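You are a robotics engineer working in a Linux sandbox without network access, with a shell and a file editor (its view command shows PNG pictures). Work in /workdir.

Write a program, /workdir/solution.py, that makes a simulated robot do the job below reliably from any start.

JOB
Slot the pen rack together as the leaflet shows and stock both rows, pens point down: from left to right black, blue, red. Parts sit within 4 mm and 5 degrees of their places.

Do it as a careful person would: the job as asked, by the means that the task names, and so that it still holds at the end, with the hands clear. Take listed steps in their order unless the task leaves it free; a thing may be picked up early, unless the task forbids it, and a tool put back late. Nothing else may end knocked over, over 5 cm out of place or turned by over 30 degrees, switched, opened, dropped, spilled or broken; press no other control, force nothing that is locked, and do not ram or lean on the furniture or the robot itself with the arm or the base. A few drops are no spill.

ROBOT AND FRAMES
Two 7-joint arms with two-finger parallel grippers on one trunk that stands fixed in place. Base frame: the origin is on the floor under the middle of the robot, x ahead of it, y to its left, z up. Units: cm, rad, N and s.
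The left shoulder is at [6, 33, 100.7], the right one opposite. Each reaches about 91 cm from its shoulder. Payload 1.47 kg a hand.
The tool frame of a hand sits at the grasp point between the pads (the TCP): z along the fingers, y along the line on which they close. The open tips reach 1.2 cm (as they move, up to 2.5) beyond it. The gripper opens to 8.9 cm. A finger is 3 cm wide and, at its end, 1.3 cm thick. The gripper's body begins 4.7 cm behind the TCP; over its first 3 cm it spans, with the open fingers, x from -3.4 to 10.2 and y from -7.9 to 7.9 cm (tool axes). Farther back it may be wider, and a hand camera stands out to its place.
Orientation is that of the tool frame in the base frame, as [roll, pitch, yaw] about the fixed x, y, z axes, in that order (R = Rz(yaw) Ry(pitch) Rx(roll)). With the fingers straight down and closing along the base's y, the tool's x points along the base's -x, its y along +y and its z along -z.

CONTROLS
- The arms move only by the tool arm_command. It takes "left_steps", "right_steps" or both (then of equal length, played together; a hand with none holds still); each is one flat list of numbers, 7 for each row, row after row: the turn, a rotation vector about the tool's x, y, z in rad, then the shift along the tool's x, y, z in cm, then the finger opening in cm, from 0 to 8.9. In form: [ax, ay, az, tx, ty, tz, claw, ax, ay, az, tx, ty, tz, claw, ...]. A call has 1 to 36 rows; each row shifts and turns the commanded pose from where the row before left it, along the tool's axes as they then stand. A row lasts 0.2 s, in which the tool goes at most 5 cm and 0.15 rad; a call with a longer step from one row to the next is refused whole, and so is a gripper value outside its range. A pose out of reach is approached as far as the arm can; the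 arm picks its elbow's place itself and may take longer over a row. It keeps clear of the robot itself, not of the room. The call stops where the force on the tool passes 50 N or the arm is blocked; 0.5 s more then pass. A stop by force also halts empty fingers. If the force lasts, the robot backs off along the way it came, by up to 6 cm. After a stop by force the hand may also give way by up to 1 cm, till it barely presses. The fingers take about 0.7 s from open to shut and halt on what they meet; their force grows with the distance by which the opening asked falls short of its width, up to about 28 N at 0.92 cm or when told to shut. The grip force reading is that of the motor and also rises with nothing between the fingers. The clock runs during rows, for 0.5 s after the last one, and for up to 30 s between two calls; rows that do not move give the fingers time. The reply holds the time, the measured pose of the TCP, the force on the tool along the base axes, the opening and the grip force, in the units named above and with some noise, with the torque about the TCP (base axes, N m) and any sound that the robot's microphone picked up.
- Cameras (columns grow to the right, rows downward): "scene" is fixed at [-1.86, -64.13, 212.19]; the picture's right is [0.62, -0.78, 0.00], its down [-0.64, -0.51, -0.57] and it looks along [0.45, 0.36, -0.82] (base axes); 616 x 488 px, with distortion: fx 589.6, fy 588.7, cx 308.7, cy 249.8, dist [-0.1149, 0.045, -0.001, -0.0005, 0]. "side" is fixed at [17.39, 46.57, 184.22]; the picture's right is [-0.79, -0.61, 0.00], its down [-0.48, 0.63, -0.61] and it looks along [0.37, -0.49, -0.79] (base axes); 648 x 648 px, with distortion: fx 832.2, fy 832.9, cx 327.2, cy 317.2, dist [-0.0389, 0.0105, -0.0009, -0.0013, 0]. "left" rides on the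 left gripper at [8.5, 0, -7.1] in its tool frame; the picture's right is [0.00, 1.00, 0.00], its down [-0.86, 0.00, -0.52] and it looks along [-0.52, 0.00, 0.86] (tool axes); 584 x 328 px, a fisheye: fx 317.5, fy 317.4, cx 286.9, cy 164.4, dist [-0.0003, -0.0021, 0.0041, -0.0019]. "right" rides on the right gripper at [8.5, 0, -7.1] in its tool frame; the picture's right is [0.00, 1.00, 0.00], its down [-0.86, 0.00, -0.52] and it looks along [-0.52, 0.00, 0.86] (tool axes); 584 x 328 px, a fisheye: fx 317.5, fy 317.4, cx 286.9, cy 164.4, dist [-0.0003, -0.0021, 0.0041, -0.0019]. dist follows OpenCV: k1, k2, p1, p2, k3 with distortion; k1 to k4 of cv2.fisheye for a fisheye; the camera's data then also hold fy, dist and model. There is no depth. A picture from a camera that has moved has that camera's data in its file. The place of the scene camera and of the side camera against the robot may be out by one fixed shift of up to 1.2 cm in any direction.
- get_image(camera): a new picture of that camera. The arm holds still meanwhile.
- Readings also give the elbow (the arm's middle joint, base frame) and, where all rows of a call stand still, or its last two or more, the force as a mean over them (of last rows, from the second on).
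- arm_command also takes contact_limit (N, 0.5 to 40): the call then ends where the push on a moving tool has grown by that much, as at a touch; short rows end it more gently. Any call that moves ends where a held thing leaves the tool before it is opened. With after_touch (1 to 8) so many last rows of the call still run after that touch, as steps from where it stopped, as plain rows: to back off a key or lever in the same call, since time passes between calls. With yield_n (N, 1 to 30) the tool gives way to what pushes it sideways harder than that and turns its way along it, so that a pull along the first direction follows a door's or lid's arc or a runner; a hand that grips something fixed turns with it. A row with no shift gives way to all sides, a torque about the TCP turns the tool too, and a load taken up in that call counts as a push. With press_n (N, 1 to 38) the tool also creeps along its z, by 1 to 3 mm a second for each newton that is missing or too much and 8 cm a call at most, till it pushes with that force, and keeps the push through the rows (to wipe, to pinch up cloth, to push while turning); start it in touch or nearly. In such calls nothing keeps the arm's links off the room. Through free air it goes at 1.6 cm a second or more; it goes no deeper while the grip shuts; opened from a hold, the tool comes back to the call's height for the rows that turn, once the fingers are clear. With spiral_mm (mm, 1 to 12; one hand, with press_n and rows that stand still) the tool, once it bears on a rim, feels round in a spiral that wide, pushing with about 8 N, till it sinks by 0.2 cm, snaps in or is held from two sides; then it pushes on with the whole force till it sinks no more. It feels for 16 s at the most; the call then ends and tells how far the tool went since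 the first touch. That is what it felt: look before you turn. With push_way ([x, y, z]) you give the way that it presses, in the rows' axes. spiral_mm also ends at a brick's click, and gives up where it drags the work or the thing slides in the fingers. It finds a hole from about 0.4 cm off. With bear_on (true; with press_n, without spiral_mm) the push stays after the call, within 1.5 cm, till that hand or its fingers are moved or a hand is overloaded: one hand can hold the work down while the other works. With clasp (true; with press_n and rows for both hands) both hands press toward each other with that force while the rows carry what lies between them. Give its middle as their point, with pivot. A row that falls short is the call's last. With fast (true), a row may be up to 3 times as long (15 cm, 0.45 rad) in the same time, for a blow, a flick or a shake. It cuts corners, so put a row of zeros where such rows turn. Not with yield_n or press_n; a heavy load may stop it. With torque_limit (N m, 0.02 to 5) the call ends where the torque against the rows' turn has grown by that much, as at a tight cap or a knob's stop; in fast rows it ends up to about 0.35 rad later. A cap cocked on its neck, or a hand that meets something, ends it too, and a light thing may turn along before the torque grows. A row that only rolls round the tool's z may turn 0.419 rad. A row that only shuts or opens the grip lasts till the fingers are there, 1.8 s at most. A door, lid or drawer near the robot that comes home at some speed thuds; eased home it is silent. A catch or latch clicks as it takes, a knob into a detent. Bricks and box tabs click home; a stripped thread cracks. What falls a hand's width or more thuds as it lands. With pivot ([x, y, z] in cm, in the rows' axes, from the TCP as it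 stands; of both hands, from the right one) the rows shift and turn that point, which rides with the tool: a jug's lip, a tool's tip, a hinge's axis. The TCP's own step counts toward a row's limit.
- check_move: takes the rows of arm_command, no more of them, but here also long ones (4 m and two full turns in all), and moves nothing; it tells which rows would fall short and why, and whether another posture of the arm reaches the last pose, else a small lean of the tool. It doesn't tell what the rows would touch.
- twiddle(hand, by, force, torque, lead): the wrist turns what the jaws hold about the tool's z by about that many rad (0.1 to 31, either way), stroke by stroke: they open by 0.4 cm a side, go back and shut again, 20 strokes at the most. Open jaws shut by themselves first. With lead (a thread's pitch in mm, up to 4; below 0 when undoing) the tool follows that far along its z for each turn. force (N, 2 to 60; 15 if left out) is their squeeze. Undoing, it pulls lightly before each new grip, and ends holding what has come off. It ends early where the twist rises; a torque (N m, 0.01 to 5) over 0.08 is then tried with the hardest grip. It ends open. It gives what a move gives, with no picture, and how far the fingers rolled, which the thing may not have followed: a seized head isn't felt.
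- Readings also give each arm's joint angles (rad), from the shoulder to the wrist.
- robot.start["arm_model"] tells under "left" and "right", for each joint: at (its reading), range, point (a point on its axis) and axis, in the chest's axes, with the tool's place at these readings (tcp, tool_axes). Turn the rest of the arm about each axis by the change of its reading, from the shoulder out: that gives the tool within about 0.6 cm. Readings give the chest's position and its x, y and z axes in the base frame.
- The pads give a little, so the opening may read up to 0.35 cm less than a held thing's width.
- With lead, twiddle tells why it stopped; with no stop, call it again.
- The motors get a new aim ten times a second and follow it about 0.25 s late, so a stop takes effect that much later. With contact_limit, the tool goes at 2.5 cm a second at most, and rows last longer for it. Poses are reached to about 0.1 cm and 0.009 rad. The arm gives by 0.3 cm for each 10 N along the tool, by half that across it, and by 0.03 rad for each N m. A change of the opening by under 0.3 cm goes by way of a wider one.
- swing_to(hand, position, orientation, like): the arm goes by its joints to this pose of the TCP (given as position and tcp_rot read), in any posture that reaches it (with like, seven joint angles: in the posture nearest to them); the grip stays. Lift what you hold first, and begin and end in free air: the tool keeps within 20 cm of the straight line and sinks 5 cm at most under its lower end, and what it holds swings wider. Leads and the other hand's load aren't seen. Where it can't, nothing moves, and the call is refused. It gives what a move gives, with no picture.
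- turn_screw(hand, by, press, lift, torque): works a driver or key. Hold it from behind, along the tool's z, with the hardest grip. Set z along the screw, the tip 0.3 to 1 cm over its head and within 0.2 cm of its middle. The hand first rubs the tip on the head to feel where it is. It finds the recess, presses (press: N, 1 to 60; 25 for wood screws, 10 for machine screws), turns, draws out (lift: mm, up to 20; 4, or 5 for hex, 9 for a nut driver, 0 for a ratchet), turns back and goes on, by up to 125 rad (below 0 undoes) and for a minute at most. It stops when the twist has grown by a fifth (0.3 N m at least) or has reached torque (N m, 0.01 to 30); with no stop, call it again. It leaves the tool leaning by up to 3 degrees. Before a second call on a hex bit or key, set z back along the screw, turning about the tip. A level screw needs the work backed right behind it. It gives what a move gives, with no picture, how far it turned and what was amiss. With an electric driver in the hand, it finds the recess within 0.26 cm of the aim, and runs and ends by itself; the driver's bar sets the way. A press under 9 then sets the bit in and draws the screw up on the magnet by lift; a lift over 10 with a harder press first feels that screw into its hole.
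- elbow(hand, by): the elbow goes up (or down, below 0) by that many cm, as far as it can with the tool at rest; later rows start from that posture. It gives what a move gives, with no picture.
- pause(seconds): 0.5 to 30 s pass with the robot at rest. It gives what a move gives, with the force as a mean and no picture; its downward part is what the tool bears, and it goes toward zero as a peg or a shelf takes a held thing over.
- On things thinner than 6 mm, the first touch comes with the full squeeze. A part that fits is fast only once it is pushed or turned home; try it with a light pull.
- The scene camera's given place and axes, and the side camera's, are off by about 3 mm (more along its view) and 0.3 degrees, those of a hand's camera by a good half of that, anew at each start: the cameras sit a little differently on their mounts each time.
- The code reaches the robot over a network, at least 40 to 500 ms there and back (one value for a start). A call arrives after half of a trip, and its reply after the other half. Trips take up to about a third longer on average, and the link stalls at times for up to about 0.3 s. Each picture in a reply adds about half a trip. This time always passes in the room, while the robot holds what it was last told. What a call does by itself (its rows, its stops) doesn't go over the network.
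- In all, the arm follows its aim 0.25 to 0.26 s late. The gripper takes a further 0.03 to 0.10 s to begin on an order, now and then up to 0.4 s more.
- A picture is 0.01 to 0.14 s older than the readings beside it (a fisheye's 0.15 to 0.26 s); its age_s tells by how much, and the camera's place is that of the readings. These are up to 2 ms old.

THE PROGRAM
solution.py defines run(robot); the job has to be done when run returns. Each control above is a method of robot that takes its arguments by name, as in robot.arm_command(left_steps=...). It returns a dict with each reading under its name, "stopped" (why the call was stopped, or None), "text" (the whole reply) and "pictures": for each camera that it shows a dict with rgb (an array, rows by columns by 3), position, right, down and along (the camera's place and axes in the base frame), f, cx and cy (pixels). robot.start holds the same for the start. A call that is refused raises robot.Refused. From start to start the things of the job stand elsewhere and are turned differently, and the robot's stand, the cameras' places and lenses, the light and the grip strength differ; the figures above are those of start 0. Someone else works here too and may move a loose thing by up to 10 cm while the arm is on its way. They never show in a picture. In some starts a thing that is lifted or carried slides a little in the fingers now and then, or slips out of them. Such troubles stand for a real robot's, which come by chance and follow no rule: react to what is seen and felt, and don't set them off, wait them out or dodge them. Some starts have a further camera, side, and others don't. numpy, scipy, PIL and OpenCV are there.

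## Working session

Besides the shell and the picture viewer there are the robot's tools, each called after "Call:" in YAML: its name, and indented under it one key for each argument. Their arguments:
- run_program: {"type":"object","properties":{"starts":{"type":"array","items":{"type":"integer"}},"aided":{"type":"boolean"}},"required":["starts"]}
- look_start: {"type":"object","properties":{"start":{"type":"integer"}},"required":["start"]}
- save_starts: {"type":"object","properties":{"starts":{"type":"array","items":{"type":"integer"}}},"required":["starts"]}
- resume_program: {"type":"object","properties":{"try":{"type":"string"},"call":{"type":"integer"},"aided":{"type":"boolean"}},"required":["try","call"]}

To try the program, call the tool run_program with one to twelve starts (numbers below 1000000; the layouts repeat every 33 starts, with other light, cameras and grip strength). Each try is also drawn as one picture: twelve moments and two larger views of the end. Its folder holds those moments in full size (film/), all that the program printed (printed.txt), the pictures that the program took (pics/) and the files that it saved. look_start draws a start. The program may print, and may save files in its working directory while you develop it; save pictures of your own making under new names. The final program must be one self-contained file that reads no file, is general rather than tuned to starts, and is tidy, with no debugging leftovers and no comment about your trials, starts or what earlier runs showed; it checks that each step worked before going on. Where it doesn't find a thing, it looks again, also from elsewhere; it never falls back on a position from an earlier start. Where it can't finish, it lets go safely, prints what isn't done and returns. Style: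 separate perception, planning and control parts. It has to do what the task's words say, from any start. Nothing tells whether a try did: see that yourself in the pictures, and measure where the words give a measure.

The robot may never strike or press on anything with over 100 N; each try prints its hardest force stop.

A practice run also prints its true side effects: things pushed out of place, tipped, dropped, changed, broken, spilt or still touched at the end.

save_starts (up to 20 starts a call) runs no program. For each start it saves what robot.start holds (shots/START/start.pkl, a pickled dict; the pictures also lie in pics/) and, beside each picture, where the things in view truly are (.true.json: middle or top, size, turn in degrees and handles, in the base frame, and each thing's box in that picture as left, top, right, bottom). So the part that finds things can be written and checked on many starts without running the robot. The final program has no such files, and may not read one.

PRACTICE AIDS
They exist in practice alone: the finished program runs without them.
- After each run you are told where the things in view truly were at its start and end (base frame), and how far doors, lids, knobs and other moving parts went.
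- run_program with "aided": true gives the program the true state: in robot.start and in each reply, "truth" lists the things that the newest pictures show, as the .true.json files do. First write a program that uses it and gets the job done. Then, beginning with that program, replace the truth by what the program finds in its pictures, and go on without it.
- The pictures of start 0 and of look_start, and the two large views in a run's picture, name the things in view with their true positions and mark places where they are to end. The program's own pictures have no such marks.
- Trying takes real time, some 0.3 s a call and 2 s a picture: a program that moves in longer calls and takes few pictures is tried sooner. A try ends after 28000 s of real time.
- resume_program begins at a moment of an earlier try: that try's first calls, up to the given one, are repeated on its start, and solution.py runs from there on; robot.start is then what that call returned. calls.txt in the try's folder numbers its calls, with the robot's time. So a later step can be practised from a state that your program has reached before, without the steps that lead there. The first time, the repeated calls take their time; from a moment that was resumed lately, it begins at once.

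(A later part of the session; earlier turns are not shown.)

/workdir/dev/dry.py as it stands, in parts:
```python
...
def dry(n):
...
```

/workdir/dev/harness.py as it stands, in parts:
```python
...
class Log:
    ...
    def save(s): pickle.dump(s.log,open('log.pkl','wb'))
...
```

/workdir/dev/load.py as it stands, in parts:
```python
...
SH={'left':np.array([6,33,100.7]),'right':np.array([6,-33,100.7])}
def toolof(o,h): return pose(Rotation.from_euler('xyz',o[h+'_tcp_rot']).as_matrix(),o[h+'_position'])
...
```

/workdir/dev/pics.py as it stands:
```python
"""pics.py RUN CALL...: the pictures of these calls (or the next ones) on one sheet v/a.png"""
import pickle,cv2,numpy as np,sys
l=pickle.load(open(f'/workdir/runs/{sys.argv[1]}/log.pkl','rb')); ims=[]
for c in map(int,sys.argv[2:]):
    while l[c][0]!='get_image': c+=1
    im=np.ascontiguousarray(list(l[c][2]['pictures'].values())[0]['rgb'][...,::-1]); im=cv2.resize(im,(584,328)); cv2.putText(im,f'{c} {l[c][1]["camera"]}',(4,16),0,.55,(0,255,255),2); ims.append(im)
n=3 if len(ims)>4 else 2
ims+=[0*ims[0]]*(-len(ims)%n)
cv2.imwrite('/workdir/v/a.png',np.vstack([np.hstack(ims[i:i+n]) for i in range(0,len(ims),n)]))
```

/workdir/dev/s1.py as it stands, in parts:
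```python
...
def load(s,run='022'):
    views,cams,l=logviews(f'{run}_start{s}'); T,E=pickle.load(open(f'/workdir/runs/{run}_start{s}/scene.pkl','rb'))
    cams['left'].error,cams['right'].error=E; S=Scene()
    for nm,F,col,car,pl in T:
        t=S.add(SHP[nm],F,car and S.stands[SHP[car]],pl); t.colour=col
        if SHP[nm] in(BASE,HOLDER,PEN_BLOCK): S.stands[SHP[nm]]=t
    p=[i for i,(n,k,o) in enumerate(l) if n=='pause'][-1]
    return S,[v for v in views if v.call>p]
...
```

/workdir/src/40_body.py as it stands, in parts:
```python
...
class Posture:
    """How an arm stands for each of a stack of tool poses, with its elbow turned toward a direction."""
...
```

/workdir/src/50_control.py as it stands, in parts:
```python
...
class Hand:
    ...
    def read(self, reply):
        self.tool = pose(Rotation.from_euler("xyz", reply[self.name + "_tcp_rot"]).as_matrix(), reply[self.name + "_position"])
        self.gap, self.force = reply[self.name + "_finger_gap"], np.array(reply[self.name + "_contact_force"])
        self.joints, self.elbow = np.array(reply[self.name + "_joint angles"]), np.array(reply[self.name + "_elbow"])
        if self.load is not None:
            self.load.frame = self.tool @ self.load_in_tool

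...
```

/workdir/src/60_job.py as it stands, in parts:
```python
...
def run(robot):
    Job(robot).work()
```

```bash
cd /workdir && f() { grep -n "pick \|TROUBLE\|SEATED\|laid" runs/023_start$1/notes.txt | cut -c1-130; }; f 37; awk -F'[][ ]' '$2>=120 && $2<=260' runs/023_start37/notes.txt | grep "peck\|depths\|home\|TROUBLE\|measure base\|gripped" | cut -c1-170 | head -60
```

```text
70:[55 125s] pick hole plate left 0.32 [ -0.46   6.32   2.58 180.   -40.     0.  ] 3.9700000000000006
91:[76 175s] laid [67.18 54.01 74.27 -0.15  0.07 79.8 ]
94:[80 180s] pick hole plate right 0.8 [ -0.21   1.8    2.71 180.   -30.     0.  ] 2.14
116:[102 226s] laid [ 82.06 -16.    74.26  -0.11   0.18  59.89]
120:[106 231s] pick side panel left 1.18 [  2.2   0.    8.8 180.   -5.    0. ] 0.5
255:[198 372s] TROUBLE the right side panel does not go in
325:[249 458s] SEATED right side panel [ 0.06 -0.02  0.01] [-0.2   0.06 -0.07]
326:[249 458s] pick side panel left 0.29 [  3.2   0.   11.6 180.    0.    0. ] 0.5
380:[291 520s] SEATED left side panel [ 0.   -0.03 -0.04] [-0.13 -0.2   0.25]
381:[291 520s] pick hole plate right 1.18 [ -0.08   0.     2.39 180.   -32.5    0.  ] 5.74
440:[334 583s] SEATED front hole plate [-0.    0.01  0.02] [ 0.08 -0.37  0.01]
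441:[334 583s] TROUBLE no part for the back hole plate is to be seen
491:[363 658s] pick hole plate left 1.16 [  0.04   0.     2.37 180.   -27.5    0.  ] 5.74
557:[407 727s] SEATED back hole plate [ 0.07 -0.04  0.02] [-0.06  0.08 -0.21]
558:[407 727s] pick header left 1.11 [  0.    0.   10.3 180.  -25.  -90. ] 0.5
575:[423 754s] TROUBLE the header has left the left hand
610:[445 802s] TROUBLE no part for the header is to be seen
[127 271s] measure base [65.93  6.99 73.98  0.03  0.03 -0.15] d [-0.02  0.01 -0.06  0.02  0.09 -0.07] 432 471 0.91
[130 273s] measure base [65.92  6.99 73.98  0.05  0.06 -0.08] d [-0.01  0.    0.    0.02  0.03  0.07] 388 436 0.88
[130 273s] depths [-1.2  -1.31]
[134 282s] peck 0 0 [-0.4   0.04 -0.65 -0.37  0.03  0.24] [-0.5 -0.4 -0.9]
[136 282s] measure base [65.94  7.01 73.99  0.    0.06 -0.08] d [ 0.02  0.01  0.   -0.04 -0.    0.  ] 343 378 0.9
[136 282s] depths [ 0.68 -0.26]
[138 286s] peck 1 0 [-0.11  0.   -0.73 -0.1   0.01 -0.07] [-2.3  1.1  0.4]
[140 286s] measure base [65.92  7.   74.   -0.04  0.02 -0.09] d [-0.02 -0.01  0.01 -0.04 -0.04 -0.01] 332 360 0.91
[140 286s] depths [0.8  0.09]
[142 290s] peck 1 1 [-0.06  0.02 -0.67 -0.04  0.01  0.04] [-2.   0.5 -0.7]
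[144 290s] measure base [65.95  7.   74.01  0.19  0.06  0.01] d [0.03 0.   0.01 0.23 0.04 0.1 ] 349 387 0.89
[144 290s] depths [ 0.72 -0.  ]
[146 295s] peck 1 2 [ 0.01  0.03 -0.57  0.02  0.05 -0.11] [-3.1  1.8 -0.3]
[148 295s] measure base [66.02  6.93 73.99  0.06  0.03  0.34] d [ 0.06 -0.07 -0.02 -0.13 -0.03  0.33] 354 393 0.89
[148 295s] depths [0.54 0.06]
[150 299s] peck 1 3 [-0.   -0.   -0.59  0.01 -0.07 -0.11] [-2.4  0.2 -0.8]
[152 299s] measure base [66.09  6.92 74.   -0.09 -0.01  0.75] d [ 0.07 -0.01  0.01 -0.15 -0.04  0.41] 314 365 0.85
[152 299s] depths [0.63 0.15]
[154 303s] peck 1 4 [ 0.02  0.01 -0.64  0.03 -0.02  0.  ] [-1.8  0.4 -0.8]
[159 319s] measure base [66.15  6.87 74.02  0.   -0.02  1.04] d [ 0.06 -0.05  0.02  0.09 -0.01  0.29] 475 529 0.89
[159 319s] depths [0.62 0.13]
[161 324s] peck 1 5 [-0.04 -0.03 -0.57 -0.04 -0.02 -0.11] [-3.   1.2  0.6]
[163 324s] measure base [66.24  6.84 74.02  0.03 -0.04  1.14] d [ 0.09 -0.03  0.    0.03 -0.03  0.1 ] 462 506 0.9
[163 324s] depths [0.59 0.03]
[165 328s] peck 1 6 [ 0.02 -0.04 -0.67  0.02 -0.15 -0.27] [-1.1  0.6 -0.3]
[167 328s] measure base [66.44  6.75 74.02  0.02 -0.02  1.46] d [ 0.2  -0.09  0.   -0.01  0.02  0.32] 449 499 0.89
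[167 328s] depths [0.69 0.27]
[169 332s] peck 1 7 [-0.12 -0.02 -0.62 -0.11 -0.06 -0.08] [-2.4  1.1 -0.2]
[171 332s] measure base [66.55  6.72 74.03  0.03  0.    1.46] d [ 0.11 -0.04  0.01  0.01  0.03 -0.01] 448 500 0.89
[171 332s] depths [0.64 0.1 ]
[173 337s] peck 1 8 [-0.05 -0.09 -0.71 -0.04  0.02 -0.2 ] [-2.1  1.  -0.1]
[175 337s] measure base [66.81  6.7  74.01  0.05 -0.04  1.1 ] d [ 0.26 -0.02 -0.02  0.02 -0.04 -0.36] 456 503 0.9
[175 337s] depths [0.71 0.13]
[177 341s] peck 1 9 [-0.08  0.03 -0.63 -0.06 -0.14 -0.02] [-3.9 -0.1 -0.8]
[179 341s] measure base [67.01  6.63 74.02  0.04 -0.04  1.53] d [ 0.2  -0.07  0.01 -0.01 -0.01  0.43] 445 509 0.87
[179 341s] depths [0.67 0.04]
[181 345s] peck 1 10 [ 0.07 -0.02 -0.68  0.08 -0.04 -0.17] [-2.4  0.  -1. ]
[183 345s] measure base [67.38  6.61 74.02  0.04 -0.01  1.65] d [ 0.38 -0.04 -0.    0.    0.04  0.12] 446 492 0.9
[183 345s] depths [0.64 0.17]
[185 350s] peck 1 11 [-0.13  0.01 -0.53 -0.13 -0.04 -0.1 ] [-2.3  0.8 -0.7]
[190 364s] measure base [67.54  6.6  74.    0.05  0.01  1.85] d [ 0.15 -0.01 -0.02  0.01  0.02  0.2 ] 431 480 0.89
[190 364s] depths [0.65 0.34]
[192 368s] peck 1 12 [-0.02 -0.01 -0.5  -0.    0.05  0.16] [-2.3 -1.6 -0.8]
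[194 368s] measure base [67.56  6.6  74.02  0.04 -0.01  1.82] d [ 0.02 -0.    0.02 -0.01 -0.02 -0.03] 433 472 0.91
[194 368s] depths [ 0.65 -0.09]
[196 372s] peck 1 13 [ 0.16  0.04 -0.62  0.18 -0.13 -0.07] [-0.9 -0.5  0.1]
[198 372s] measure base [67.77  6.63 74.01  0.01  0.01  2.18] d [ 0.21  0.02 -0.01 -0.03  0.01  0.36] 414 474 0.86
[198 372s] depths [ 0.56 -0.05]
[198 372s] TROUBLE the right side panel does not go in
[219 422s] measure base [67.77  6.64 73.97  0.02  0.02  2.17] d [-0.01  0.05 -0.03  0.15  0.06 -0.04] 373 396 0.93
[222 424s] measure base [67.75  6.66 73.98  0.08  0.    2.23] d [-0.02  0.02  0.01  0.06 -0.02  0.06] 337 374 0.89
[222 424s] depths [-1.14 -1.16]
[226 433s] peck 0 0 [-0.37 -0.01 -0.69 -0.34 -0.05  0.19] [-1.   0.1 -0.8]
[228 433s] measure base [67.76  6.62 73.99  0.02  0.03  2.23] d [ 0.01 -0.04  0.01 -0.06  0.02  0.  ] 304 329 0.91
[228 433s] depths [ 0.73 -0.07]
[230 438s] peck 1 0 [ 0.11  0.07 -0.64  0.11  0.05 -0.27] [-0.3  0.2 -1.6]
[232 438s] measure base [67.76  6.72 73.99  0.01  0.05  2.44] d [ 0.    0.1  -0.   -0.01  0.02  0.21] 304 336 0.89
[232 438s] depths [0.64 0.25]
[234 442s] peck 1 1 [ 0.1  -0.06 -0.57  0.12 -0.07 -0.  ] [-0.2  0.5 -0.8]
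[236 442s] measure base [67.78  6.7  74.02  0.01 -0.02  2.43] d [ 0.02 -0.02  0.03 -0.01 -0.06 -0.01] 314 327 0.95
```

```bash
cd /workdir && cat > dev/pecks.py <<'EOF'
"""pecks.py RUN: pecks per seat"""
import glob,sys,re
for d in sorted(glob.glob(f'/workdir/runs/{sys.argv[1]}*')):
    out=[];cur=''
    for l in open(d+'/notes.txt'):
        w=l.split()
        if len(w)<3: continue
        if w[2]=='peck': cur+=w[3]
        elif w[2]=='home': cur+='h'
        elif w[2]=='TROUBLE': cur+='!'
        elif w[2]=='SEATED': out.append(cur); cur=''
    print(d[14:],' '.join(out+[cur]))
EOF
python3 dev/pecks.py 023; python3 dev/pecks.py 020; grep -n "TROUBLE" runs/023_start40/notes.txt; awk -F'[][ ]' '$2>=100 && $2<=235' runs/023_start40/notes.txt | grep "pick\|peck\|depths\|home\|TROUBLE\|gripped" | cut -c1-170 | head -50
```

```text
023_start33 01h 01h 01h 01h 01h 0h 0hh 0h 0h!0hh 0h 0h 
023_start34 001h 01h 01h 01h 01h !0h 0h 0h 0h 0h 00h 
023_start35 01h 01h 01h 01h 01h 0h 0h 0h !0h 0h 0h 
023_start37 011111111111111!0111h 01h 01h !01h !!
023_start38 0011h 01h 01h 01h 01h 0h 0h 0h 0h 0h 0h!0h 
023_start39 !01111111111111h 011h 01h 01h 001h 0h 0h 0h!0h!0h 0h 0h 0h!
023_start40 01h 01111hhhh!!01111111h 01h 01h 011011h 0h 0h 0h 0h 0h 0h 
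023_start43 01h 001h 01h 01h 0011h 0h 0h 0h 0h 0h 0h 
023_start44 01111h 01h 01h 01h 01h 0h 0hh 0h 0hh !!!0!
023_start46 0111001h 01h 01h 01h 001h 0h 0h!0h 0h 0h 0h 0h 
023_start49 010000000000000111h 01h 01h 01h 01h 0h 0h 0h!0hhh 0h 0h 0h 
023_start54 !01111111101111h 0000111111h 01h 01h 01h 0h 0h 0h 0hh 0h 0h 
020_start12 001h 01h 001h 01h 0001h 0h 0h 0h 0h 0h 0h 
020_start14 !!!!
020_start15 01h 01h 01000001h 01h 01h 0h 0hh !0h 0h 0hh 0h 
020_start3 !01h 001h 01101h 01h 01h 0h 0h 0h 0h 0h 0h !!
020_start8 01h 01h 01h 01h 01h 0h 0h 0h 0h !!!!
020_start9 00101h 01h 011h 0001h 011h 0hh 0h 0h 0hh 0h 0h 
217:[159 301s] TROUBLE the left side panel does not go in
219:[162 310s] TROUBLE the left arm fell short of its goal
[110 223s] gripped 0.47 [-0.7 -0.4 -0.5] [ 0.01 -0.02  0.08  0.09 -0.17 -0.03]
[121 238s] depths [-1.18 -1.16]
[125 247s] peck 0 0 [-0.52  0.07 -0.64 -0.5   0.07  0.16] [ 0.6 -0.3 -0.4]
[127 247s] depths [ 0.71 -0.14]
[129 251s] peck 1 0 [-0.48  0.03 -0.67 -0.46  0.06 -0.04] [0.2 0.  0.1]
[131 251s] depths [ 0.68 -0.08]
[133 256s] peck 1 1 [-0.36  0.06 -0.52 -0.35  0.09  0.09] [ 0.5 -0.7  1.3]
[135 256s] depths [ 0.53 -0.06]
[137 261s] peck 1 2 [ 0.03  0.04 -0.59  0.03  0.05 -0.14] [ 0.1 -0.6 -0.5]
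[139 261s] depths [0.59 0.12]
[141 268s] peck 1 3 [ 0.05  0.02 -0.56  0.05 -0.03 -0.56] [ 0.2 -0.1 -0.5]
[143 268s] depths [0.56 0.55]
[145 273s] home 3.0 [-0.01 -0.01  0.04  0.2   0.04  0.2 ] [-0.2 -0.4  1.8]
[150 286s] depths [1.   1.39]
[151 290s] home 5.0 [ 0.15 -0.05  0.26 -0.06 -1.35  0.16] [-0.4 -1.  -0.2]
[153 290s] depths [1.01 1.33]
[154 296s] home 8.0 [ 0.06 -0.03  0.36  0.17  0.07  0.17] [-1.   1.1  1.3]
[156 296s] depths [1.04 0.99]
[157 301s] home 12.0 [ 0.06 -0.06  0.52  0.02  1.43  0.17] [-0.2  0.  -0.2]
[159 301s] depths [1.05 0.75]
[159 301s] TROUBLE the left side panel does not go in
[162 310s] TROUBLE the left arm fell short of its goal
[185 361s] depths [-1.22 -1.22]
[189 371s] peck 0 0 [-0.41 -0.01 -0.72 -0.39 -0.03  0.12] [ 0.  -0.2 -0.5]
[191 371s] depths [ 0.66 -0.11]
[193 375s] peck 1 0 [-0.36  0.   -0.72 -0.34  0.01 -0.06] [ 0.9  0.5 -0.9]
[195 375s] depths [ 0.78 -0.04]
[197 380s] peck 1 1 [-0.38  0.05 -0.51 -0.37  0.06  0.01] [ 0.1 -0.2  0. ]
[199 380s] depths [ 0.5  -0.01]
[201 386s] peck 1 2 [-0.03  0.05 -0.66 -0.02  0.11 -0.21] [ 1.   0.3 -1. ]
[203 386s] depths [0.69 0.11]
[205 391s] peck 1 3 [ 0.01  0.04 -0.56  0.01  0.02 -0.34] [-0.6 -0.6 -1.3]
[207 391s] depths [0.59 0.34]
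[209 396s] peck 1 4 [ 0.03  0.01 -0.66  0.04  0.01 -0.15] [-1.6 -1.1  0.1]
[213 401s] depths [0.59 0.15]
[215 406s] peck 1 5 [ 0.04  0.05 -0.64  0.04  0.07 -0.38] [-0.7 -0.8 -0.7]
[217 406s] depths [0.61 0.32]
[219 412s] peck 1 6 [ 0.12  0.03 -0.64  0.12 -0.03 -0.68] [-1.1 -0.6 -0.1]
[221 412s] depths [0.67 0.66]
[223 417s] home 3.0 [ 0.   -0.04  0.08 -0.06 -0.06  0.13] [-2.1 -0.9 -0.1]
[225 417s] depths [1.35 1.33]
[230 423s] pick hole plate right 0.98 [  0.19   0.     2.33 180.   -20.     0.  ] 5.74
```

```bash
cd /workdir && grep "pick side" runs/023_start40/notes.txt; awk -F'[][ ]' '$2>=111 && $2<=163' runs/023_start40/notes.txt | grep -v "measure\|depths" | cut -c1-230; cat dev/short.py
```

```text
[56 121s] pick side panel left 0.64 [  4.2   0.    8.8 180.   25.  180. ] 0.5
[98 194s] pick side panel left 0.15 [  3.2   0.   11.6 180.    0.    0. ] 0.5
[114 230s] trim [-0.01 -0.05 -0.02] [ 0.08 -0.35 -0.36]
[114 230s] l travel 1 [  69.18    3.55   91.31 -179.91    0.      0.  ] q [ 0.37  0.98  0.18  0.73 -0.15  1.44  0.49]
[117 235s] trim [0.02 0.06 0.05] [-0.13 -0.35  0.  ]
[117 235s] r travel 1 [  70.2   -10.29   93.32 -170.     24.12  -62.22] q [0.1  0.74 0.16 1.15 0.37 1.21 1.22]
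[122 241s] trim [-0.18  0.07  0.15] [ 0.09 -0.74  0.1 ]
[123 242s] trim [-0.26  0.09  0.08] [-0.09 -0.46 -0.  ]
[124 244s] trim [-0.26  0.09  0.08] [-0.09 -0.46 -0.  ]
[125 247s] l arm_c {'contact_limit': 2.0} [69.38  3.7  86.94] F [ 0.6 -0.3 -0.4] gap 0.53 
[125 247s] peck 0 0 [-0.52  0.07 -0.64 -0.5   0.07  0.16] [ 0.6 -0.3 -0.4]
[128 250s] l arm_c {} [69.37  3.69 86.95] F [-0.1 -0.8 -0.1] gap 0.47 left hand out of reach, approached as far as the arm can: row 1 (row 1: the arm is stretched; short by 0.6 cm and 0.0 rad)
[128 250s] trim [-0.63  0.08 -0.1 ] [-0.23 -0.09 -0.12]
[129 251s] l arm_c {'contact_limit': 2.0} [69.29  3.68 86.94] F [0.2 0.  0.1] gap 0.53 stopped in row 4 (left hand): the force on the tool changed by as much as was asked; the commanded pose now lies on the row's line, as far alon
[129 251s] peck 1 0 [-0.48  0.03 -0.67 -0.46  0.06 -0.04] [0.2 0.  0.1]
[131 251s] trim [-0.04  0.07  0.05] [-0.16  2.2  -0.13]
[132 254s] l arm_c {} [69.57  3.72 87.08] F [-1.  -0.3 -1.7] gap 0.49 left hand out of reach, approached as far as the arm can: row 4 (row 4: the arm is stretched; short by 0.4 cm and 0.017 rad)
[132 254s] trim [-0.38  0.11  0.04] [-0.29 -0.01 -0.15]
[133 256s] l arm_c {'contact_limit': 2.0} [69.35  3.75 87.07] F [ 0.5 -0.7  1.3] gap 0.49 stopped in row 6 (left hand): the force on the tool changed by as much as was asked; the commanded pose now lies on the row's line, as far a
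[133 256s] peck 1 1 [-0.36  0.06 -0.52 -0.35  0.09  0.09] [ 0.5 -0.7  1.3]
[135 256s] trim [-0.09  0.13  0.14] [-0.37  1.26 -0.14]
[136 259s] trim [-0.14  0.17  0.04] [-0.54  0.03  0.19]
[137 261s] l arm_c {'contact_limit': 2.0} [69.58  3.65 86.98] F [ 0.1 -0.6 -0.5] gap 0.53 stopped in row 7 (left hand): the force on the tool changed by as much as was asked; the commanded pose now lies on the row's line, as far a
[137 261s] peck 1 2 [ 0.03  0.04 -0.59  0.03  0.05 -0.14] [ 0.1 -0.6 -0.5]
[139 261s] trim [ 0.01 -0.02 -0.03] [ 0.2  -0.07  0.12]
[140 265s] trim [-0.2   0.06  0.  ] [-0.1  -0.66  0.01]
[141 268s] l arm_c {'contact_limit': 2.0} [69.25  3.56 86.9 ] F [ 0.2 -0.1 -0.5] gap 0.53 
[141 268s] peck 1 3 [ 0.05  0.02 -0.56  0.05 -0.03 -0.56] [ 0.2 -0.1 -0.5]
[144 270s] l arm_c {'contact_limit': 3.0} [69.2   3.58 86.5 ] F [-0.4 -1.7  0. ] gap 0.53 
[145 273s] l arm_c {'contact_limit': 3.0} [69.21  3.58 86.09] F [-0.2 -0.4  1.8] gap 0.53 stopped in row 8 (left hand): the force on the tool changed by as much as was asked; the commanded pose now lies on the row's line, as far a
[145 273s] home 3.0 [-0.01 -0.01  0.04  0.2   0.04  0.2 ] [-0.2 -0.4  1.8]
[149 286s] trim [-0.01 -0.02 -0.08] [-0.25 -0.06  0.02]
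[149 286s] r travel 4 [ 51.78  -0.82  86.41 169.42  23.2  163.58] q [ 0.45  0.25  0.19  2.18 -0.67  0.39 -1.69]
[151 290s] l arm_c {'contact_limit': 5.0} [69.33  3.6  86.12] F [-0.4 -1.  -0.2] gap 0.53 stopped in row 6 (left hand): the force on the tool changed by as much as was asked; the commanded pose now lies on the row's line, as far a
[151 290s] home 5.0 [ 0.15 -0.05  0.26 -0.06 -1.35  0.16] [-0.4 -1.  -0.2]
[154 296s] l arm_c {'contact_limit': 8.0} [69.52  3.56 86.16] F [-1.   1.1  1.3] gap 0.53 stopped in row 8 (left hand): the force on the tool changed by as much as was asked; the commanded pose now lies on the row's line, as far a
[154 296s] home 8.0 [ 0.06 -0.03  0.36  0.17  0.07  0.17] [-1.   1.1  1.3]
[157 301s] l arm_c {'contact_limit': 12.0} [69.78  3.56 86.22] F [-0.2  0.  -0.2] gap 0.53 stopped in row 7 (left hand): the force on the tool changed by as much as was asked; the commanded pose now lies on the row's line, as far 
[157 301s] home 12.0 [ 0.06 -0.06  0.52  0.02  1.43  0.17] [-0.2  0.  -0.2]
[159 301s] TROUBLE the left side panel does not go in
[160 306s] l arm_c {'contact_limit': 8.0} [69.52  3.64 88.38] F [ 0.   0.3 -0.1] gap 0.53 left hand out of reach, approached as far as the arm can: row 9 (row 9: the arm is stretched; short by 0.4 cm and 0.0 rad)
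[162 310s] TROUBLE the left arm fell short of its goal
exec(open('/workdir/dev/load.py').read())
run,c=sys.argv[1],int(sys.argv[2]); h=sys.argv[3] if len(sys.argv)>3 else 'left'
l=pickle.load(open(f'/workdir/runs/{run}/log.pkl','rb'))
last=None
for i,(n,k,o) in enumerate(l[:c+1]):
    if i>=c-4:
        if n in('arm_command','check_move') and h+'_steps' in k:
            T=toolof(last,h); R=np.reshape(k[h+'_steps'],(-1,7)); P=[T]
            for r in R: P.append(P[-1]@pose(turn(r[:3]),r[3:6]))
            P=np.array(P); po=Posture(SH[h],P)
            print(i,n,len(R),'from',rpy(T),'q',np.array(last[h+'_joint angles']),'el',last[h+'_elbow'])
            for j in sorted(set(list(range(0,len(P),4))+[len(P)-1])): print('    ',rpy(P[j]),'spare %.1f tw %.2f flex %.2f roll %.2f'%(po.spare[j],po.twist[j],po.flex[j],po.roll[j]))
            if 'time' in o: print('  got',rpy(toolof(o,h)),'q',np.array(o[h+'_joint angles']),'el',o[h+'_elbow'],'t',o['time']-last['time'])
            print('  ',' | '.join(x for x in o['text'].split('\n') if not x.startswith(('left_','right_','time','chest')))[:500])
        else: print(i,n)
    if 'time' in o: last=o
print([ (j['at'],j['range']) for j in l[0][2]['arm_model'][h]['joints']] if 'joints' in l[0][2]['arm_model'][h] else l[0][2]['arm_model'][h])
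```

```bash
cd /workdir && cat > /tmp/t3.py <<'EOF'
exec(open('/workdir/dev/load.py').read())
rows=[]
for d in sorted(glob.glob('/workdir/runs/023*')):
    l=pickle.load(open(d+'/log.pkl','rb'))
    for i,(n,k,o) in enumerate(l):
        if n=='arm_command' and 'time' in o:
            for h in SH:
                if h+'_steps' in k:
                    T=toolof(o,h); P=Posture(SH[h],T[None]); Pe=Posture(SH[h],T[None],np.array(o[h+'_elbow'])-SH[h])
                    rows.append((P.spare[0],Pe.spare[0],o[h+'_joint angles'][3],o[h+'_joint angles'][2],'stretched' in o['text'],int(d[-2:]),i))
R=np.array(rows,float); np.save('/tmp/spare.npy',R)
print(R[R[:,4]>0])
o=R[np.argsort(R[:,2])]; print(o[:120:5])
for a in (.6,1,1.5,2,3,4): 
    m=abs(R[:,0]-a)<.15; print(a,m.sum(),R[m,2].mean())
EOF
python3 /tmp/t3.py
```

```text
[[  0.     0.     0.46   0.07   1.    40.   128.  ]
 [  0.04  -0.01   0.45   0.07   1.    40.   132.  ]
 [  0.01  -0.24   0.38   0.14   1.    40.   160.  ]
 [  0.01   0.01   0.44  -0.09   1.    40.   188.  ]
 [ -0.    -0.     0.34  -0.09   1.    40.   192.  ]
 [  0.03   0.02   0.44   0.01   1.    40.   196.  ]
 [  0.05  -0.18   0.38   0.4    1.    44.    81.  ]
 [  0.03  -0.23   0.38   0.34   1.    44.    85.  ]
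 [  0.08   0.1    0.32   0.31   1.    44.    89.  ]
 [  0.01  -0.25   0.4    0.13   1.    49.   104.  ]
 [ -0.03  -0.09   0.44   0.04   1.    49.   122.  ]
 [ -0.    -0.26   0.39   0.05   1.    49.   136.  ]
 [  0.04   0.     0.45   0.01   1.    49.   148.  ]
 [  0.02   0.01   0.45   0.01   1.    49.   156.  ]
 [  0.03  -0.24   0.39  -0.06   1.    49.   170.  ]
 [  0.06  -0.19   0.4   -0.79   1.    54.   129.  ]
 [  0.07   0.08   0.48  -0.16   1.    54.   160.  ]
 [  0.04  -0.24   0.37   0.46   1.    54.   222.  ]
 [  0.05  -0.12   0.37   0.46   1.    54.   223.  ]
 [  0.01  -0.06   0.38   0.46   1.    54.   225.  ]
 [  0.02  -0.06   0.44   0.26   1.    54.   240.  ]
 [  0.02   0.02   0.33   0.24   1.    54.   244.  ]
 [  0.02  -0.05   0.44   0.19   1.    54.   250.  ]
 [  0.02   0.     0.43   0.17   1.    54.   254.  ]
 [  0.03  -0.15   0.37   0.16   1.    54.   258.  ]]
[[  0.14   0.14   0.28   0.14   0.    49.   105.  ]
 [  0.02   0.02   0.33   0.24   1.    54.   244.  ]
 [  0.09  -0.07   0.36   0.49   0.    49.   114.  ]
 [  0.01  -0.24   0.38   0.14   1.    40.   160.  ]
 [  0.03  -0.23   0.38   0.34   1.    44.    85.  ]
 [  0.04  -0.18   0.38   0.05   0.    49.   133.  ]
 [  0.01  -0.25   0.39   0.03   0.    49.   119.  ]
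 [ -0.    -0.26   0.39   0.05   1.    49.   136.  ]
 [  0.06  -0.19   0.4   -0.79   1.    54.   129.  ]
 [  0.03  -0.24   0.41  -0.21   0.    54.   156.  ]
 [  0.01  -0.21   0.41  -0.38   0.    44.   141.  ]
 [  0.02   0.     0.43   0.17   1.    54.   254.  ]
 [  0.02  -0.06   0.44   0.26   1.    54.   240.  ]
 [  0.06   0.06   0.44  -0.39   0.    40.   200.  ]
 [  0.04  -0.01   0.45   0.07   1.    40.   132.  ]
 [  0.02   0.02   0.46   0.12   0.    49.   115.  ]
 [  0.06   0.07   0.46  -0.22   0.    54.   150.  ]
 [  0.06   0.05   0.48   0.3    0.    37.   233.  ]
 [  0.06   0.06   0.48  -0.22   0.    54.   151.  ]
 [  0.11   0.1    0.51   0.31   0.    37.   237.  ]
 [  0.12   0.11   0.52   0.26   0.    54.   241.  ]
 [  0.23   0.18   0.53   0.31   0.    44.    86.  ]
 [  0.3    0.25   0.56   0.35   0.    54.   176.  ]
 [  0.27   0.27   0.58  -0.22   0.    54.   146.  ]]
0.6 58 0.6708103448275862
1 66 0.7506363636363637
1.5 62 0.8303225806451614
2 96 0.8924791666666668
3 55 1.0089090909090908
4 52 1.1027884615384616
```

```bash
cd /workdir && grep -B9 -m1 "TROUBLE" runs/023_start39/notes.txt | cut -c1-250;  grep -B12 -m1 "TROUBLE" runs/023_start54/notes.txt | cut -c1-250; cat dev/track.py
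```

```text
[64 125s] measure hole plate [85.8  -3.39 75.54 -0.04 -0.02  0.1 ] d [-0.04 -0.03  0.11  0.    0.    0.01] 310 311 0.98
[65 126s] trim [-0.04 -0.06  0.05] [0.36 0.12 0.02]
[66 128s] trim [-0.05 -0.12  0.05] [-0.2   0.   -0.09]
[67 129s] trim [-0.03 -0.04  0.01] [-0.2   0.   -0.09]
[68 131s] l arm_c {'contact_limit': 3.0} [85.34  2.82 78.2 ] F [ 0.   0.3 -0.2] gap 4.23 
[68 131s] at [ 0.13  0.11 -0.02 -0.21 -0.01 -0.07]
[69 132s] gripped 3.98 [-1.3  0.3 -0.6] [ 0.16  0.11 -0.04 -0.21 -0.01 -0.07]
[71 135s] measure hole plate [85.77 -3.54 80.48  0.07 -0.07  0.04] d [ 0.03 -0.01 -0.11  0.22 -0.06 -0.05] 115 118 0.93
[73 146s] l arm_c {} [ 56.24 -14.93  86.05] F [ 0.   0.4 -2.1] gap 0.0 heard: thud | stopped in row 25 (left hand): the held thing left the tool; the commanded pose is now the measured one
[73 146s] TROUBLE the hole plate has left the left hand
[62 133s] measure hole plate [86.29 -1.33 75.46 -0.02 -0.01  0.58] d [-0.01 -0.02 -0.03 -0.04  0.   -0.01] 277 277 0.98
[63 135s] trim [ 0.04  0.   -0.1 ] [-0.   -0.09  0.02]
[64 136s] trim [ 0.04  0.01 -0.01] [-0.   -0.09  0.08]
[65 138s] trim [ 0.04  0.01 -0.01] [-0.   -0.09  0.08]
[66 140s] r arm_c {'contact_limit': 3.0} [85.59 -1.46 77.67] F [ 0.5  0.6 -0.3] gap 5.99 
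[66 140s] at [-0.08  0.12 -0.    0.    0.09 -0.05]
[67 142s] gripped 5.77 [-0.1  0.5 -0.4] [-0.05  0.13 -0.    0.18 -0.2   0.27]
[69 145s] measure hole plate [86.31 -1.37 80.63  0.2   0.79  0.63] d [ 0.05  0.03  0.04 -0.1   0.79  0.06] 88 89 0.94
[71 157s] trim [ 0.07 -0.05 -0.24] [ 0.09  0.08 -0.15]
[71 157s] r travel 2 [  74.47  -39.31   81.3  -179.68  -53.17   79.53] q [-0.66  1.24  0.65  0.94  0.31  1.26 -1.87]
[72 157s] measure hole plate [ 74.61 -38.54  78.91  -0.04   0.29  79.62] d [ 0.02 -0.04 -0.19 -0.13  0.36 -0.22] 90 90 0.95
[73 160s] r arm_c {'contact_limit': 3.0} [ 74.32 -39.25  77.44] F [ 0.  -0.5  0.6] gap 5.3 
[73 160s] TROUBLE the hole plate has left the right hand
"""track.py RUN [name...]: when the true poses changed"""
import pickle,sys,numpy as np
l=pickle.load(open(f'/workdir/runs/{sys.argv[1]}/log.pkl','rb')); known={}
for i,(n,k,o) in enumerate(l):
    if n not in('start','get_image'): continue
    for t in o.get('truth') or []:
        if 'yaw' not in t or (sys.argv[2:] and not any(a in t['name'] for a in sys.argv[2:])): continue
        key=(tuple(t['centre']),t['yaw'],t['tilt']); S=known.setdefault(t['name'],set())
        if key not in S and i>12: print(i,t['name'],*key)
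        S.add(key)
```

```bash
cd /workdir && python3 dev/track.py 023_start39 | head -12; python3 dev/track.py 023_start54 | head; python3 dev/pics.py 023_start54 69 72 74 78; cp v/a.png v/b.png; python3 dev/short.py 023_start39 73 left | tail -14 | cut -c1-200
```

```text
21 leaflet (105.0, -2.1, 87.3) -94.0 0
55 arm sleeve pack (38.0, 75.0, 98.1) -6.0 0
55 arm sleeve pack (22.0, 75.0, 98.1) -1.0 0
71 hole plate (85.8, -3.5, 80.5) -90.0 0
78 hole plate (55.9, -21.2, 74.2) -94.0 0
122 hole plate (79.5, -3.2, 80.6) -90.0 0
125 hole plate (64.3, 51.6, 79.2) 10.0 1
125 date bag (36.0, 75.6, 65.4) 3.0 0
131 hole plate (64.7, 51.5, 74.2) 11.0 0
144 side panel (63.7, 31.0, 86.9) -20.0 0
147 side panel (65.7, 13.7, 85.7) -89.0 0
152 side panel (66.0, 13.5, 83.4) -89.0 1
16 leaflet (102.4, -17.4, 87.3) -96.0 0
69 hole plate (86.3, -1.4, 80.6) -89.0 0
72 hole plate (74.6, -38.5, 78.9) -10.0 1
78 hole plate (74.5, -38.4, 74.2) -10.0 0
118 side panel (63.1, 25.8, 86.9) -37.0 0
118 header panel (70.5, 20.3, 80.8) -127.0 4
121 side panel (66.2, -9.5, 85.7) -90.0 2
126 side panel (66.0, -9.6, 83.2) -90.0 0
132 side panel (65.8, -9.5, 82.0) -90.0 5
136 side panel (66.2, -9.6, 81.8) -90.0 2
     [ 56.56 -14.8   82.24 179.55 -42.43   0.35] spare 11.5 tw 1.15 flex 0.59 roll 1.78
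   every row is in reach
73 arm_command 27 from [ 85.29   2.79  83.27 179.79 -42.51   0.23] q [ 0.33  1.25  0.18  0.75 -0.79  0.55  0.89] el [33.52, 22.62, 105.23]
     [ 85.29   2.79  83.27 179.79 -42.51   0.23] spare 1.1 tw 0.57 flex 0.50 roll 0.82
     [ 79.54  -0.71  90.   179.7  -42.48   0.28] spare 4.4 tw 0.69 flex 0.50 roll 0.98
     [ 73.8   -4.22  96.73 179.6  -42.45   0.32] spare 6.5 tw 0.70 flex 0.59 roll 1.05
     [ 69.13  -7.07  99.36 179.55 -42.43   0.35] spare 7.9 tw 0.72 flex 0.65 roll 1.12
     [ 61.94 -11.47  96.44 179.55 -42.43   0.35] spare 10.3 tw 0.85 flex 0.67 roll 1.35
     [ 56.56 -14.78  94.24 179.55 -42.43   0.35] spare 11.4 tw 0.91 flex 0.71 roll 1.50
     [ 56.56 -14.79  84.64 179.55 -42.43   0.35] spare 11.7 tw 1.10 flex 0.61 roll 1.72
     [ 56.56 -14.8   82.24 179.55 -42.43   0.35] spare 11.5 tw 1.15 flex 0.59 roll 1.78
  got [  56.24  -14.93   86.05 -179.91  -42.23   -0.11] q [ 0.74  0.65  0.17  1.62 -1.17  0.69  1.72] el [21.49, 17.63, 120.74] t 10.600000000000023
   left joints allow a turn about the tool's z of: [4.712, -1.396] | heard: thud | stopped in row 25 (left hand): the held thing left the tool; the commanded pose is now the measured one
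{'at': [1.29224, -0.56357, -1.05941, 2.18847, -0.50702, 1.29015, -2.68117], 'range': [[-3.05433, 3.05433], [-2.02458, 2.05949], [-3.05433, 3.05433], [-0.05236, 3.15905], [-3.05433, 3.05433], [-1.65806
```

View /workdir/v/b.png

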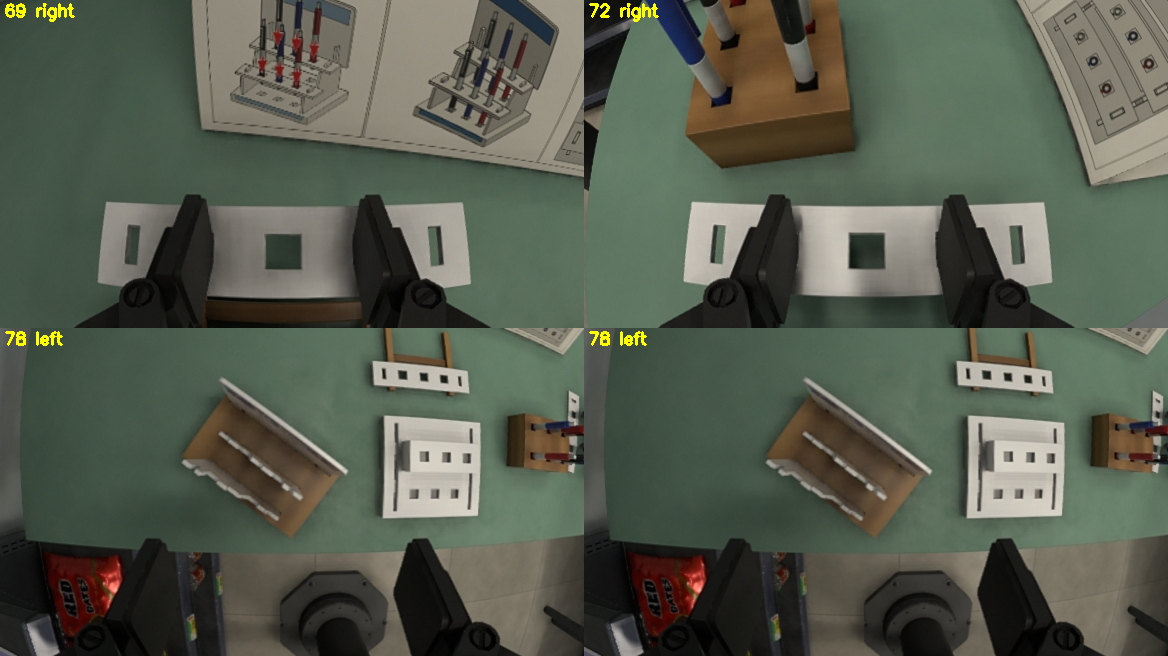

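```bash
cd /workdir && grep "pick \|TROUBLE\|SEATED" runs/023_start39/notes.txt | tail -17 | cut -c1-130; awk -F'[][ ]' '$2>=615' runs/023_start39/notes.txt | grep -v "measure [hs]\|trim\|plate \[\|slot\|stand" | cut -c1-220 | head -60 | tail -34;  grep -B7 -m1 "TROUBLE" runs/023_start34/notes.txt | cut -c1-200
```

```text
[357 566s] SEATED back hole plate [-0.08 -0.03  0.04] [-0.12 -0.82  0.26]
[357 566s] pick header left 1.23 [  0.    0.    9.4 180.   15.   90. ] 0.5
[404 641s] SEATED header [ 0.02 -0.05 -0.01] [ 0.03 -0.07  0.24]
[404 641s] pick pen left 1.16 [ -0.44   0.    11.52 180.   -20.     0.  ] 1.1
[441 701s] SEATED red pen of the back row [-0.12 -0.21  0.15] [-1.93  4.18 -0.  ]
[441 701s] pick pen right 0.74 [ -0.92   0.    10.32 180.   -45.     0.  ] 1.1
[478 757s] SEATED blue pen of the back row [-0.03 -0.14 -0.19] [-0.12  0.39  0.  ]
[478 757s] pick pen right 0.98 [ -0.65   0.    10.53 180.   -30.     0.  ] 1.1
[511 808s] TROUBLE the pen is not where it was
[543 869s] TROUBLE the pen is not where it was
[580 938s] SEATED black pen of the back row [0.13 0.21 0.08] [-0.24 -0.19 -0.  ]
[580 938s] pick pen right 1.11 [  0.11   0.    11.6  180.     5.     0.  ] 1.1
[618 1002s] SEATED blue pen of the front row [-0.02 -0.11  0.07] [-1.67  2.3  -0.  ]
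[618 1002s] pick pen right 1.1 [ -0.23   0.    10.68 180.   -10.     0.  ] 1.1
[655 1060s] SEATED red pen of the front row [-0.01 -0.03  0.07] [-0.16  0.35 -0.  ]
[655 1060s] pick pen left 1.17 [ -0.34   0.    10.66 180.   -15.     0.  ] 1.1
[687 1106s] TROUBLE the base is not where it was
[647 1052s] r arm_c {'contact_limit': 3.0} [61.93  3.31 86.05] F [-0.4  0.4  0.1] gap 1.25 
[648 1054s] r arm_c {'contact_limit': 3.0} [62.06  3.38 85.7 ] F [-1.  -0.2  0.6] gap 1.25 stopped in row 8 (right hand): the force on the tool changed by as much as was asked; the commanded pose now lies on the row's li
[648 1054s] home 3.0 [ 0.14 -0.    0.08  0.01 -0.31  0.22] [-1.  -0.2  0.6]
[650 1054s] measure base [66.17  6.97 73.99 -0.01 -0.05 -1.31] d [ 0.   -0.   -0.01 -0.02 -0.06  0.04] 629 922 0.68
[650 1054s] measure pen [61.89  3.24 75.17  0.08  2.3  43.87] d [-0.48  0.01  0.1   0.07  2.61  0.  ] 22 31 0.61
[650 1054s] depths [5.32]
[655 1060s] measure base [66.16  6.97 73.96  0.03  0.01 -1.33] d [-0.02  0.   -0.03  0.05  0.06 -0.03] 814 1198 0.68
[655 1060s] measure pen [62.11  3.43 75.03  0.16  0.34 43.67] d [ 0.31 -0.03 -0.11  0.01 -1.96 -0.18] 91 113 0.77
[655 1060s] SEATED red pen of the front row [-0.01 -0.03  0.07] [-0.16  0.35 -0.  ]
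[655 1060s] pick pen left 1.17 [ -0.34   0.    10.66 180.   -15.     0.  ] 1.1
[657 1066s] r travel 2 [  41.09  -42.06  110.96 -179.91   -0.29    0.  ] q [-0.04 -0.39 -0.17  2.01 -0.06  1.51 -0.19]
[659 1071s] l travel 2 [ 62.8   -9.48  92.43 159.4  -21.72  13.01] q [ 0.94  0.57 -0.34  1.63  0.26  0.47  0.65]
[660 1071s] measure pen block [ 67.71 -11.94  74.01  -0.02  -0.   -10.36] d [ 0.08 -0.08  0.02 -0.03 -0.   -0.09] 148 168 0.86
[660 1071s] measure pen [ 65.33 -11.5   74.65  -0.12   0.18 -10.36] d [-0.04 -0.07 -0.05 -0.33 -0.16 -0.  ] 62 80 0.73
[663 1074s] l travel 1 [ 65.11 -11.27  91.26 179.62 -14.78 -40.22] q [ 0.72  0.84 -0.15  1.05  0.16  1.   -0.14]
[664 1074s] measure pen block [ 67.69 -11.87  74.03  -0.01  -0.   -10.52] d [-0.03  0.06  0.02  0.01 -0.   -0.16] 267 323 0.81
[664 1074s] measure pen [ 65.34 -11.46  74.74  -0.02   0.15 -10.52] d [ 0.03 -0.03  0.07  0.09 -0.02  0.  ] 128 160 0.78
[666 1079s] l arm_c {'contact_limit': 3.0} [ 65.06 -11.36  85.42] F [ 0.4 -0.4 -0.8] gap 2.11 
[666 1079s] at [ 0.04  0.12 -0.01  0.04  0.02  0.29]
[667 1080s] gripped 1.03 [-0.8  0.5 -0.1] [ 0.04  0.09 -0.04  0.11  0.02  0.29]
[670 1090s] l travel 3 [  62.14   10.88   94.97 -179.74  -14.78  -46.41] q [ 0.52  0.3  -0.2   1.78  0.23  0.84 -0.61]
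[673 1094s] r travel 1 [  64.27   -2.96   95.88 -123.99   30.31   -3.5 ] q [0.1  0.73 0.09 1.3  1.02 1.41 0.17]
[674 1094s] measure base [66.16  6.97 74.    0.02  0.   -0.97] d [ 0.    0.    0.04 -0.01 -0.    0.36] 643 1012 0.63
[674 1094s] measure pen [ 62.42  10.57  84.15   0.04   0.75 -46.34] d [ 0.13 -0.06 -0.12 -0.22  0.51  0.  ] 59 79 0.7
[677 1097s] measure base [66.16  6.96 74.    0.02  0.01 -1.05] d [ 0.   -0.01  0.   -0.01  0.01 -0.08] 643 1017 0.63
[677 1097s] measure pen [ 62.24  10.3   81.84   0.25   0.91 -46.01] d [ 0.14 -0.04  0.12  0.27  0.9   0.  ] 49 82 0.56
[677 1097s] depths [-1.34]
[681 1103s] l arm_c {'contact_limit': 2.0} [61.85 11.33 90.59] F [0.3 0.2 0.4] gap 1.03 
[681 1103s] peck 0 0 [ 0.12 -0.01 -0.59] [0.3 0.2 0.4]
[683 1103s] measure base [66.21  6.94 74.    0.02  0.02 -1.37] d [ 0.04 -0.03  0.   -0.    0.01 -0.31] 600 955 0.62
[683 1103s] measure pen [ 62.29  10.91  79.75   0.24  -1.47 -46.12] d [-0.28  0.12 -0.15  0.16 -1.29  0.  ] 49 65 0.7
[683 1103s] depths [0.76]
[684 1105s] l arm_c {'contact_limit': 3.0} [61.86 11.3  89.93] F [-0.6 -0.2  0.7] gap 1.03 stopped in row 4 (left hand): the force on the tool changed by as much as was asked; the commanded pose now lies on the row's lin
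[685 1106s] l arm_c {'contact_limit': 3.0} [61.95 11.32 89.92] F [ 0.3 -2.   0. ] gap 1.03 stopped in row 4 (left hand): the force on the tool changed by as much as was asked; the commanded pose now lies on the row's lin
[273 403s] measure hole plate [56.92  2.04 80.28  0.1   0.19 -0.09] d [ 0.    0.08 -0.01  0.05  0.06  0.02] 191 217 0.86
[273 403s] measure hole plate [62.52  1.98 83.67  0.1   0.37  0.25] d [-0.01  0.04 -0.   -0.04 -0.15 -0.01] 356 368 0.95
[273 403s] measure side panel [60.94  8.63 74.6   0.3  -0.1  -0.02] d [-0.    0.01 -0.02 -0.22 -0.   -0.13] 91 113 0.77
[273 403s] measure side panel [60.98 -4.54 74.56  0.17  0.13 -0.03] d [-0.   -0.01  0.   -0.25  0.07  0.  ] 74 97 0.73
[273 403s] measure header [66.01  2.02 82.75  0.37 -0.42 -0.06] d [-0.01  0.04 -0.02  0.18 -0.61  0.1 ] 120 140 0.83
[273 403s] SEATED header [ 0.01 -0.01 -0.09] [ 0.37 -0.43  0.17]
[273 403s] pick pen right 1.25 [ -0.44   0.    11.52 180.   -20.     0.  ] 1.1
[273 403s] TROUBLE there is no free way for the arm
```

```bash
cd /workdir && cp -r src /tmp/src_bak_5 && cat > /tmp/t4.py <<'EOF'
__name__='x'
exec(open('/workdir/dev/dry.py').read())
import cProfile,pstats
DEBUG=False
cProfile.run('print(dry(1))','/tmp/prof')
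pstats.Stats('/tmp/prof').sort_stats('cumtime').print_stats(24)
EOF
OMP_NUM_THREADS=1 python3 /tmp/t4.py 2>&1 | cut -c1-150 | grep -v "^$" | head -36; tail -qn1 runs/023*/notes.txt; grep -h "measure base" runs/023*/notes.txt | awk '{print $NF}' | sort -n | awk '{a[NR]=$1} END{print a[1],a[2],a[5],a[10],a[30],a[int(NR/2)],NR}'
```

```text
 1 ok sim 681 cpu 100 pics 159 calls 259 si:l1.3 si:l0.3 ho:r1.1 ho:r0.7 he:l1.5 pe:r1.3 pe:r0.8 pe:l0.8 pe:r1.4 pe:r1.1 pe:l1.3
Mon Dec 21 15:45:10 2026    /tmp/prof
         13460400 function calls (13457727 primitive calls) in 100.518 seconds
   Ordered by: cumulative time
   List reduced from 542 to 24 due to restriction <24>
   ncalls  tottime  percall  cumtime  percall filename:lineno(function)
        1    0.000    0.000  100.532  100.532 {built-in method builtins.exec}
        1    0.000    0.000  100.532  100.532 <string>:1(<module>)
        1    0.000    0.000  100.532  100.532 <string>:33(dry)
        1    0.000    0.000  100.465  100.465 /workdir/src/60_job.py:363(work)
        1    0.000    0.000   77.004   77.004 /workdir/src/60_job.py:342(build)
     3021    1.268    0.000   65.133    0.022 /workdir/src/40_body.py:76(assess)
     3021    7.085    0.002   56.362    0.019 /workdir/src/10_geometry.py:175(gaps)
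       11    0.001    0.000   55.418    5.038 /workdir/src/60_job.py:250(fetch)
       26    0.007    0.000   45.413    1.747 /workdir/src/60_job.py:114(inspect)
19542/19476    0.013    0.000   44.797    0.002 {built-in method builtins.max}
       23    0.000    0.000   44.784    1.947 /workdir/src/60_job.py:144(best_transfer)
       89    0.002    0.000   44.784    0.503 /workdir/src/60_job.py:145(<genexpr>)
      143    0.178    0.001   44.773    0.313 /workdir/src/45_plan.py:161(rate_strokes)
       66    0.014    0.000   44.757    0.678 /workdir/src/45_plan.py:190(__init__)
       30    0.376    0.013   36.327    1.211 /workdir/src/45_plan.py:75(plan_viewpoints)
    10678    0.342    0.000   23.054    0.002 /workdir/src/45_plan.py:67(view_information)
     3018   15.129    0.005   21.958    0.007 /workdir/src/10_geometry.py:187(separation)
       11    0.002    0.000   21.583    1.962 /workdir/src/60_job.py:318(fill)
   388230   20.336    0.000   20.336    0.000 {method 'reduce' of 'numpy.ufunc' objects}
    10678    1.760    0.000   17.414    0.002 /workdir/src/30_vision.py:115(__init__)
       72    0.002    0.000   16.305    0.226 /workdir/src/60_job.py:33(travel)
       49    0.003    0.000   15.709    0.321 /workdir/src/60_job.py:266(measure_rack)
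       72    0.005    0.000   15.696    0.218 /workdir/src/60_job.py:24(route)
       72    0.411    0.006   15.463    0.215 /workdir/src/45_plan.py:27(plan_route)
[560 1010s] cpu 159
[542 883s] cpu 177
[534 879s] cpu 189
[448 808s] cpu 152
[577 946s] cpu 176
[689 1113s] cpu 210
[630 1167s] cpu 168
[549 942s] cpu 125
[517 816s] cpu 166
[585 985s] cpu 193
[649 1120s] cpu 173
[656 1144s] cpu 176
0.44 0.49 0.52 0.54 0.59 0.81 826
```

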